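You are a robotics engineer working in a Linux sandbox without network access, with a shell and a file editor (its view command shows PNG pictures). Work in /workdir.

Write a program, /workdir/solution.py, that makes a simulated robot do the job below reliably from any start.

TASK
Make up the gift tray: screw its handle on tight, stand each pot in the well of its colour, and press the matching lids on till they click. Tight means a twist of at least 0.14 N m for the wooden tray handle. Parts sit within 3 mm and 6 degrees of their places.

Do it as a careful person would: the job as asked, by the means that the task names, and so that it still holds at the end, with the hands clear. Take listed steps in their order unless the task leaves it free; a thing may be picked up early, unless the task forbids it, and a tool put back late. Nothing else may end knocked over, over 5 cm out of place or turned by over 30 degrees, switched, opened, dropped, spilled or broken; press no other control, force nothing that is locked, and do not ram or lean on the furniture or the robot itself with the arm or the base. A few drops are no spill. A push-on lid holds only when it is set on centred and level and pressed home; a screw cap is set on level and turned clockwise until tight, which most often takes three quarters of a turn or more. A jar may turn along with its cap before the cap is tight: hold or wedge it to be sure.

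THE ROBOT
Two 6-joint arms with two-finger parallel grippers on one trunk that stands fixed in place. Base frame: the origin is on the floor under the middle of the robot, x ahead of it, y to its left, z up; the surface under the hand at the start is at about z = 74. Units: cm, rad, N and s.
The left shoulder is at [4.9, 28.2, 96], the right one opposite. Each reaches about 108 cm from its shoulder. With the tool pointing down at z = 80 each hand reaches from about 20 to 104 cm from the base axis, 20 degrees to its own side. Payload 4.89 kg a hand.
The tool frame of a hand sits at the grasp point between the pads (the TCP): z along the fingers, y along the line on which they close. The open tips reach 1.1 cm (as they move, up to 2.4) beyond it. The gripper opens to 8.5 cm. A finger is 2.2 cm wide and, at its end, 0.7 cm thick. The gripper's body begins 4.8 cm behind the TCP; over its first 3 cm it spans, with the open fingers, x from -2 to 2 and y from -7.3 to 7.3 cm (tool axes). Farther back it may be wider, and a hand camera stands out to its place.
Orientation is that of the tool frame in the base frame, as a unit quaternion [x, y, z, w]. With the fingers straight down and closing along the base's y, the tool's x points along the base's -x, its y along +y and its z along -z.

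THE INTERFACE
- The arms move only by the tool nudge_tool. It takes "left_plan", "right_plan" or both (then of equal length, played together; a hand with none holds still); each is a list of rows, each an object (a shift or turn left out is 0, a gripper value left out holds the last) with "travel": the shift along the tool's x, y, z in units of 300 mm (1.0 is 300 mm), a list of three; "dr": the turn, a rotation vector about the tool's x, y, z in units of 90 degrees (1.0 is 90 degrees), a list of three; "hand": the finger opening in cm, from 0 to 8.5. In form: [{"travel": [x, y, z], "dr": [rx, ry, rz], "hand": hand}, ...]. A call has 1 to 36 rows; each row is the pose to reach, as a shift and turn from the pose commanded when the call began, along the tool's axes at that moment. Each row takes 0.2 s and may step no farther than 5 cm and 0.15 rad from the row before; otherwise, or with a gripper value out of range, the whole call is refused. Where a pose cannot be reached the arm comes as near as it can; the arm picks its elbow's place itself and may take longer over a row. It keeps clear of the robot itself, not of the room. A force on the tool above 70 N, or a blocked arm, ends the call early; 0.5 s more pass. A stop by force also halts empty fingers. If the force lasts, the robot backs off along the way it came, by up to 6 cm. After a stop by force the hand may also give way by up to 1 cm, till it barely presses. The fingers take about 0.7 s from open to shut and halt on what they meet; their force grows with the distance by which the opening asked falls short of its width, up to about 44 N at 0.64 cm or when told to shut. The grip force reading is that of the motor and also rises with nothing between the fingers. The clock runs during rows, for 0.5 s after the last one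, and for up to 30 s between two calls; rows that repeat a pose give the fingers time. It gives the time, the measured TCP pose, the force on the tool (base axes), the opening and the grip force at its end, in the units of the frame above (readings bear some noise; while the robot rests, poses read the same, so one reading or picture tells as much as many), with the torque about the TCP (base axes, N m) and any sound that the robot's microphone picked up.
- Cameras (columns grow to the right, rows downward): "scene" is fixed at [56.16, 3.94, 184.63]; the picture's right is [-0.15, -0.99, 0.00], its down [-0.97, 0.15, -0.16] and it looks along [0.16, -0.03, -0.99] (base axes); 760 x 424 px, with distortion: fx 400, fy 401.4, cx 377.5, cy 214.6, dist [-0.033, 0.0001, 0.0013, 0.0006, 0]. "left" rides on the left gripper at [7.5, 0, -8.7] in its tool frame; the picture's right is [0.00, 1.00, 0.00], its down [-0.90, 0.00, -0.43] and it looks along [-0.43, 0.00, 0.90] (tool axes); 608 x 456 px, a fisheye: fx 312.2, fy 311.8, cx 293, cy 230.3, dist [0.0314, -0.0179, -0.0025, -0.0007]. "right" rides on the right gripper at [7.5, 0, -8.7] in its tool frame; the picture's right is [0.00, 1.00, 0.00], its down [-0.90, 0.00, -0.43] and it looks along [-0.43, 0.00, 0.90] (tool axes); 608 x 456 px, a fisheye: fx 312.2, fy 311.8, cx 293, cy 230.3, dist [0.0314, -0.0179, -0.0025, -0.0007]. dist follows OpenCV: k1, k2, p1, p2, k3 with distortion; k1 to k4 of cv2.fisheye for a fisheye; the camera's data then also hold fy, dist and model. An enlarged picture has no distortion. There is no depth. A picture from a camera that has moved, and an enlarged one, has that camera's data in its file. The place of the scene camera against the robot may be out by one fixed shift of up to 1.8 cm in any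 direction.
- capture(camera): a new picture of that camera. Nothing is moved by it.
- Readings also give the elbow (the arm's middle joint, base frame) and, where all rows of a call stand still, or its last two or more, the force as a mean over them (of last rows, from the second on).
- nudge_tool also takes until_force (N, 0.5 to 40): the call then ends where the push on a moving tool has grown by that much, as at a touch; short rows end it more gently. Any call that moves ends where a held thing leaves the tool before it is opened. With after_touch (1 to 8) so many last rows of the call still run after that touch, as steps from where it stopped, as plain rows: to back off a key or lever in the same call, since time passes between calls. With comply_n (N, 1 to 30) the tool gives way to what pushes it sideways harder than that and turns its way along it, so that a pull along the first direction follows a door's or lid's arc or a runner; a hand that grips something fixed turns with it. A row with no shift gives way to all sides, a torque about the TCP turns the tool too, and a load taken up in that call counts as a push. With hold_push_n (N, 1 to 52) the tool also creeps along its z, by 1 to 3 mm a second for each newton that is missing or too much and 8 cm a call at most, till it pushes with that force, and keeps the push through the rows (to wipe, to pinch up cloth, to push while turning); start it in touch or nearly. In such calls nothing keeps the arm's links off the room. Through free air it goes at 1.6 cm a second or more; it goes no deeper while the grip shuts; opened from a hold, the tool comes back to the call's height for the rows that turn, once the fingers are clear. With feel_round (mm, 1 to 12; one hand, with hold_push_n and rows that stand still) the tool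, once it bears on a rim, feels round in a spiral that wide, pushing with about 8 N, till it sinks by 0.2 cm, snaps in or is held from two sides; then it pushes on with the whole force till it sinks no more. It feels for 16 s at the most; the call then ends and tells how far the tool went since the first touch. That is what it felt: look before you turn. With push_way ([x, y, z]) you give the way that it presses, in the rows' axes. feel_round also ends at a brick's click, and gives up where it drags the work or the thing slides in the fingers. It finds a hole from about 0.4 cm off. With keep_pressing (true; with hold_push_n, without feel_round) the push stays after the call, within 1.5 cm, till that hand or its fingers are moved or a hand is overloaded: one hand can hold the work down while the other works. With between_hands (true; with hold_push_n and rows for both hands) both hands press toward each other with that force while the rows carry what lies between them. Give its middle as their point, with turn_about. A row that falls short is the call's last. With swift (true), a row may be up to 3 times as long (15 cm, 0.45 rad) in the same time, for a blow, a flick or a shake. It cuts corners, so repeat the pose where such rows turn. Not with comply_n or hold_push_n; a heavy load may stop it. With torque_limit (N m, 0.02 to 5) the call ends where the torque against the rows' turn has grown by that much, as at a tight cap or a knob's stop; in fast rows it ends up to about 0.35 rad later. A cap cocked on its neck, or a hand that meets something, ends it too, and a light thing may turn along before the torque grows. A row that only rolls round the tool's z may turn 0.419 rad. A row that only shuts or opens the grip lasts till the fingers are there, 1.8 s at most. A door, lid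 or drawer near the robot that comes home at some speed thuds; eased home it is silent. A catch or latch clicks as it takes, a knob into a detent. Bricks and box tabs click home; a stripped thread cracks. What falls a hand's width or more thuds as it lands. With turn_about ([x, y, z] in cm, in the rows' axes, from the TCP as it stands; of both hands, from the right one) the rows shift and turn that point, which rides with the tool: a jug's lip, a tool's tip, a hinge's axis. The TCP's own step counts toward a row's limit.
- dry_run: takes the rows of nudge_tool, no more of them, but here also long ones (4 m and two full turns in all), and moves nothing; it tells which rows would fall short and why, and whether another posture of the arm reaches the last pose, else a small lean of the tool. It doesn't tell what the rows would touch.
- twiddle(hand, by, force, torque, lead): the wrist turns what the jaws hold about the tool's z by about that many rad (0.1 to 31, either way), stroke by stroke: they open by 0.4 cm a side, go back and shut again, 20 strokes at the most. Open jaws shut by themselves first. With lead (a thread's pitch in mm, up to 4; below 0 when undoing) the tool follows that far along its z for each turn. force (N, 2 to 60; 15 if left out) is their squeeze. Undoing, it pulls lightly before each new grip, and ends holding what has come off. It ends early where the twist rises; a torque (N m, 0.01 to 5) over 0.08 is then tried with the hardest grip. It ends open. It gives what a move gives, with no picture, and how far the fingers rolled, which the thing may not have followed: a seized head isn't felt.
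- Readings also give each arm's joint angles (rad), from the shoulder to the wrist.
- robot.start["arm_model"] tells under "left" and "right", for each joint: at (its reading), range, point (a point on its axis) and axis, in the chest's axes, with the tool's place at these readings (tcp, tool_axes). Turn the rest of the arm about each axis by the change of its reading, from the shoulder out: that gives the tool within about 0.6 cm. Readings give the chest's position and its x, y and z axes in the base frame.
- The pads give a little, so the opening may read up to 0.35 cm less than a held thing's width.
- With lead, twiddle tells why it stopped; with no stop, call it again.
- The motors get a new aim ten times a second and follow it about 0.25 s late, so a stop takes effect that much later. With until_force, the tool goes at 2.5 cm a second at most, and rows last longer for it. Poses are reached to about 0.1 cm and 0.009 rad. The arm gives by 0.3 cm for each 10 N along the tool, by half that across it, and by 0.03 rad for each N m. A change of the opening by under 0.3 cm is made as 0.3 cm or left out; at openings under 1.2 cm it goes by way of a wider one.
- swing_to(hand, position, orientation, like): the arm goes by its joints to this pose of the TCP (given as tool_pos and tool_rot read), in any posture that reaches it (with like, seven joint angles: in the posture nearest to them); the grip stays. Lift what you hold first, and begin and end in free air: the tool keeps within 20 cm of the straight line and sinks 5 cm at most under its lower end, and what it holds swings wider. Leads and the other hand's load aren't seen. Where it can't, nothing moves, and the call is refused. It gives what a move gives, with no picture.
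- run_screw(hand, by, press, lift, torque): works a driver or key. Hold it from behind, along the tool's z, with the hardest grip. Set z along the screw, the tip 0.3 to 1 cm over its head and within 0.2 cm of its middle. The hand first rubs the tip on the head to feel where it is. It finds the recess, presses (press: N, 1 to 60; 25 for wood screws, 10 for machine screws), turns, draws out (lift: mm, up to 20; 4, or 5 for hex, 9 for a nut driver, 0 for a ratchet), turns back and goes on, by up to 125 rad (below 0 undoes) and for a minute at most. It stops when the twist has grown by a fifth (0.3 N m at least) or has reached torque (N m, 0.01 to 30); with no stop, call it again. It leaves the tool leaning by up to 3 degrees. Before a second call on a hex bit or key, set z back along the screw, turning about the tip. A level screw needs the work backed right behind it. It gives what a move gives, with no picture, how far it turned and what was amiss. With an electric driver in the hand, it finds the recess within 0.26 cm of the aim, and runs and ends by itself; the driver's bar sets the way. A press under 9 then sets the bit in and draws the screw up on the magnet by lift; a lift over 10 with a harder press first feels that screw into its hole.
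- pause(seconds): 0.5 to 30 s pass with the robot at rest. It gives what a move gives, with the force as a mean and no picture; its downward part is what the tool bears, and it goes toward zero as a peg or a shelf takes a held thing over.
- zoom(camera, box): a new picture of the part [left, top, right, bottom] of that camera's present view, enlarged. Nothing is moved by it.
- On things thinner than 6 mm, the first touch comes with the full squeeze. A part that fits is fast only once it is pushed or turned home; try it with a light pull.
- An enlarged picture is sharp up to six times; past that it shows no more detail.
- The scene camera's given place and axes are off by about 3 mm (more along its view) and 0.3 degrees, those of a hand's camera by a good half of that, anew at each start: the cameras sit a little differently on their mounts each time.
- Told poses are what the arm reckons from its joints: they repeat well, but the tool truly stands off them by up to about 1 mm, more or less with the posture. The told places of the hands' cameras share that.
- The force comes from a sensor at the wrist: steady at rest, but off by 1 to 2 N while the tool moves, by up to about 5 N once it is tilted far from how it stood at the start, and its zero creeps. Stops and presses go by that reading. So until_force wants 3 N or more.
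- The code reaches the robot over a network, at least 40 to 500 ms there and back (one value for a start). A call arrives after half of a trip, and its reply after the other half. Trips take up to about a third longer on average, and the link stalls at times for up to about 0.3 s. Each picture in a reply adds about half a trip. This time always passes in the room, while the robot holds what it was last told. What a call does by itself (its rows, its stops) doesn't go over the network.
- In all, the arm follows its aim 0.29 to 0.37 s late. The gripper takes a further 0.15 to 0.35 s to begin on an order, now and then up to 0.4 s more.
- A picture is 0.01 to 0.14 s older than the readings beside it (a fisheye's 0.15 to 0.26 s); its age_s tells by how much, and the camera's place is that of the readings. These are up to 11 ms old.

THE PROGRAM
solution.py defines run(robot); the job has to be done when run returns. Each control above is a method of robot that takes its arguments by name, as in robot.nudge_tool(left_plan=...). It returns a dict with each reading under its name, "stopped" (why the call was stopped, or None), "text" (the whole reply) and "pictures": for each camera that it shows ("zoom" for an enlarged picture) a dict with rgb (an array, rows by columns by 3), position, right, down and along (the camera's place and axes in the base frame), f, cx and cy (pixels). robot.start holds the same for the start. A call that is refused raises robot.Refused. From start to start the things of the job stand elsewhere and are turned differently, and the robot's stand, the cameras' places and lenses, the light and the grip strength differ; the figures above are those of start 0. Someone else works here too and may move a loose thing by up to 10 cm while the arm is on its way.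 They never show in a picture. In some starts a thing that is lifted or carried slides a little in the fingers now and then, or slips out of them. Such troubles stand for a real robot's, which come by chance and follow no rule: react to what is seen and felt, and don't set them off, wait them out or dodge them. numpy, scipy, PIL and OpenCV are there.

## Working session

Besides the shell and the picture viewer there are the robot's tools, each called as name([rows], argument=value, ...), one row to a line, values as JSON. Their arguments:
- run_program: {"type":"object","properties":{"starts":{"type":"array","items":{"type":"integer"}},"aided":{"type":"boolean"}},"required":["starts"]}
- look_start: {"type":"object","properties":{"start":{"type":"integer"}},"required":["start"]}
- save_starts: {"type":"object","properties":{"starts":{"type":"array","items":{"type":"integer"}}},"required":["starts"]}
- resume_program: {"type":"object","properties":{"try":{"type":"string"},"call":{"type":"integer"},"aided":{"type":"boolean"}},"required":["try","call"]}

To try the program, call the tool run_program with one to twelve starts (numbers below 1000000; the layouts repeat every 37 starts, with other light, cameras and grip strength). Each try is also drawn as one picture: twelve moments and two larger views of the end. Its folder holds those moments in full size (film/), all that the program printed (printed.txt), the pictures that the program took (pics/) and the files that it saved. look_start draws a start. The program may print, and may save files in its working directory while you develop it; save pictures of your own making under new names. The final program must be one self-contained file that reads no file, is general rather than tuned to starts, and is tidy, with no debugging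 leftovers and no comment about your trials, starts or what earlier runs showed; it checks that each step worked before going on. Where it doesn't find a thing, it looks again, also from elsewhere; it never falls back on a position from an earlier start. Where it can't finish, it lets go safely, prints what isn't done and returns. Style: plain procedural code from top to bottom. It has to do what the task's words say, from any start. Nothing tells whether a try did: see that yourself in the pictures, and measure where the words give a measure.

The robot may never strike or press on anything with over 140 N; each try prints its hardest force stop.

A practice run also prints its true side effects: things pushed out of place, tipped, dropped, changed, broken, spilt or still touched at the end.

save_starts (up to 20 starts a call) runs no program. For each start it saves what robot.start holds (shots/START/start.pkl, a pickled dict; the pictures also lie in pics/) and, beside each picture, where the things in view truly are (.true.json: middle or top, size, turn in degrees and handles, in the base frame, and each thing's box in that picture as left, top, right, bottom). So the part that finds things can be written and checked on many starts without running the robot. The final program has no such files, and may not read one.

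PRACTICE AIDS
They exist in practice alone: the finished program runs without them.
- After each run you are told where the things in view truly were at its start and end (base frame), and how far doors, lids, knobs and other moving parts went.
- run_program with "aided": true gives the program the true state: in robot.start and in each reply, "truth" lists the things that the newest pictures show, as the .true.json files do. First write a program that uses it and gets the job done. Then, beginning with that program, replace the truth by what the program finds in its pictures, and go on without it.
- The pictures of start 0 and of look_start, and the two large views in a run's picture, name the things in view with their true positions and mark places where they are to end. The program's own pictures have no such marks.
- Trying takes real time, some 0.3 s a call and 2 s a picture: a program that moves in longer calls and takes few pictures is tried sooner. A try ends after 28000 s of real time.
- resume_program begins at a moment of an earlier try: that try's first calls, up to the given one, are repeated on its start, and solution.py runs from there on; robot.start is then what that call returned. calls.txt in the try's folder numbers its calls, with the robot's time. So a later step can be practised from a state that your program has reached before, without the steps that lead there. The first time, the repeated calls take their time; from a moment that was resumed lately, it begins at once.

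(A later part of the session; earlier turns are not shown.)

```bash
cd /workdir && sed -n 1295,1425p solution.py
```

```text
    options = []
    for side in SIDES:
        fingertips = rim[(rim[:, 1, 3] - things['tray'][1, 3]) * SIDES[side] < -3] @ fingertip(np.radians(-30))
        hold_cost, k = best_pose(other(side), shift(0.5 * Z) @ fingertips, 0)
        cost, spin = best_pose(side, things['tray'] @ over_knob, OPENING['handle'], [HANDLE])
        options.append((cost + hold_cost / 4, side, fingertips[k], over_knob[spin]))
    cost, side, hold, grasp = min(options, key=lambda option: option[0])
    if cost == np.inf:
        raise RuntimeError('the handle is out of reach')
    holder = other(side)
    park(side)
    set_fingers(holder, 0)
    travel(holder, hold)
    height = lower(holder, hold, 0.8, 0.8)
    if height is None or height > 0.6:
        raise RuntimeError('the rim of the tray is not where it was')
    press(holder, 20)
    set_fingers(side, OPENING['handle'] + 0.6)
    travel(side, shift(4.5 * Z) @ things['tray'] @ grasp)
    see_tray(side, look(side, placed(things['tray'], TRAY_NEAR)))
    goal = things['tray'] @ grasp
    follow(side, [shift(4.5 * Z) @ goal])
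    if lower(side, goal, 0, 0.2) is not None:
        raise RuntimeError('the fingers met something above the handle')
    stops = 0
    for _ in range(8):
        reply = act('twiddle', hand=side, by=12, force=15, torque=0.25, lead=0.8)
        stops = stops + 1 if 'torque asked' in str(reply['stopped']) else 0
        if stops == 2:
            break
    set_fingers(side, OPENING['handle'] + 0.6)
    follow(side, [shift(5 * Z) @ tool(side)])
    park(side)
    follow(holder, [shift(5 * Z) @ tool(holder)])
    if stops < 2:
        seated.discard(HANDLE)
        raise RuntimeError('the handle does not get tight')


def press_home(part):
    """Presses on the middle of a lid with the shut fingers, harder and harder, until it clicks."""
    top = things[part] @ shift(LENGTH['lid'] * Z)
    options = []
    for side, tilt in itertools.product(SIDES, np.radians((0, 10, -10, 20, -20, 30))):
        poses = top @ SPINS @ fingertip(tilt)
        cost, spin = best_pose(side, poses, 0, [part, ('pot', part[1])])
        options.append((cost + 2 * abs(tilt) + apart(tool(side), top) / 10, side, poses[spin]))
    cost, side, goal = min(options, key=lambda option: option[0])
    if cost == np.inf:
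        raise RuntimeError('the %s lid is out of reach' % part[1])
    park(other(side))
    set_fingers(side, 0)
    travel(side, goal)
    height = lower(side, goal, 0.8, 0.6)
    for force in (12, 20, 30, 40, 52):
        if part not in done and height is not None and height < 0.6:
            press(side, force)
    follow(side, [shift(3 * Z) @ tool(side)])
    if part not in done:
        seated.discard(part)
        raise RuntimeError('the %s lid does not click' % part[1])


def fit_part(part):
    if part not in seated:
        bring(part)
    if part == HANDLE:
        screw_tight()
    elif part[0] == 'lid' and part not in done:
        press_home(part)
    done.add(part)


def clear_hands():
    """Puts down whatever is still held, opens the fingers and takes both arms away."""
    for side in SIDES:
        if side in loads:
            part = loads[side][0]
            lay_down(side, np.vstack([free_spots(part, stances) for stances in STANCES[part[0]]]))
        if finger_gap(side) < OPENING['pot'] - 0.3:
            set_fingers(side, OPENING['pot'])
        park(side)


def take_stock(doubtful):
    """Finds everything anew, and looks closely at the parts that may not lie as they seem to from afar."""
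    clear_hands()
    survey()
    for part in PARTS:
        if part not in things or part in doubtful - seated:
            find_closely(part)
    if apart(things[HANDLE], seat(HANDLE)) < 0.7 and slant(things[HANDLE]) < 0.3:
        things[HANDLE] = seat(HANDLE)
        seated.add(HANDLE)


def run(robot):
    for record in (state, things, loads, seated, done):
        record.clear()
    state.update(robot=robot, reading=robot.start, part=HANDLE, asked={}, before={}, hints={}, tints={},
                 unsure=[], random=np.random.default_rng(0), offset={side: ORIGIN for side in SIDES},
                 error={side: np.eye(4) for side in SIDES},
                 lens={side: posed(robot.start['pictures'][side]) for side in SIDES})
    for side in SIDES:
        state['lens'][side]['mount'] = np.linalg.inv(tool(side)) @ state['lens'][side]['pose']

    troubles = RuntimeError, LookupError, ValueError, robot.Refused
    failures, stock_taken = Counter(), False
    while len(done) < len(PARTS) and failures.total() < 30 and max(failures.values(), default=0) < 10:
        try:
            if not stock_taken:
                take_stock({HANDLE, *failures})
                stock_taken = True
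            if HANDLE not in done and max(spare_over(side, things['tray']) for side in SIDES) < SPARE_REACH:
                draw_tray_near()
                take_stock({HANDLE})
            state['part'] = next_part(failures)
            fit_part(state['part'])
        except troubles as trouble:
            print('Trouble:', trouble)
            failures[state['part']] += 3 if isinstance(trouble, LookupError) else 1
            stock_taken = False

    for _ in range(3):
        try:
            clear_hands()
            break
        except troubles as trouble:
            print('Trouble while letting go:', trouble)
    undone = ['%s %s' % part[::-1] for part in PARTS if part not in done]
    print('Not done: ' + ', '.join(undone) if undone else 'The gift tray is made up.')
```

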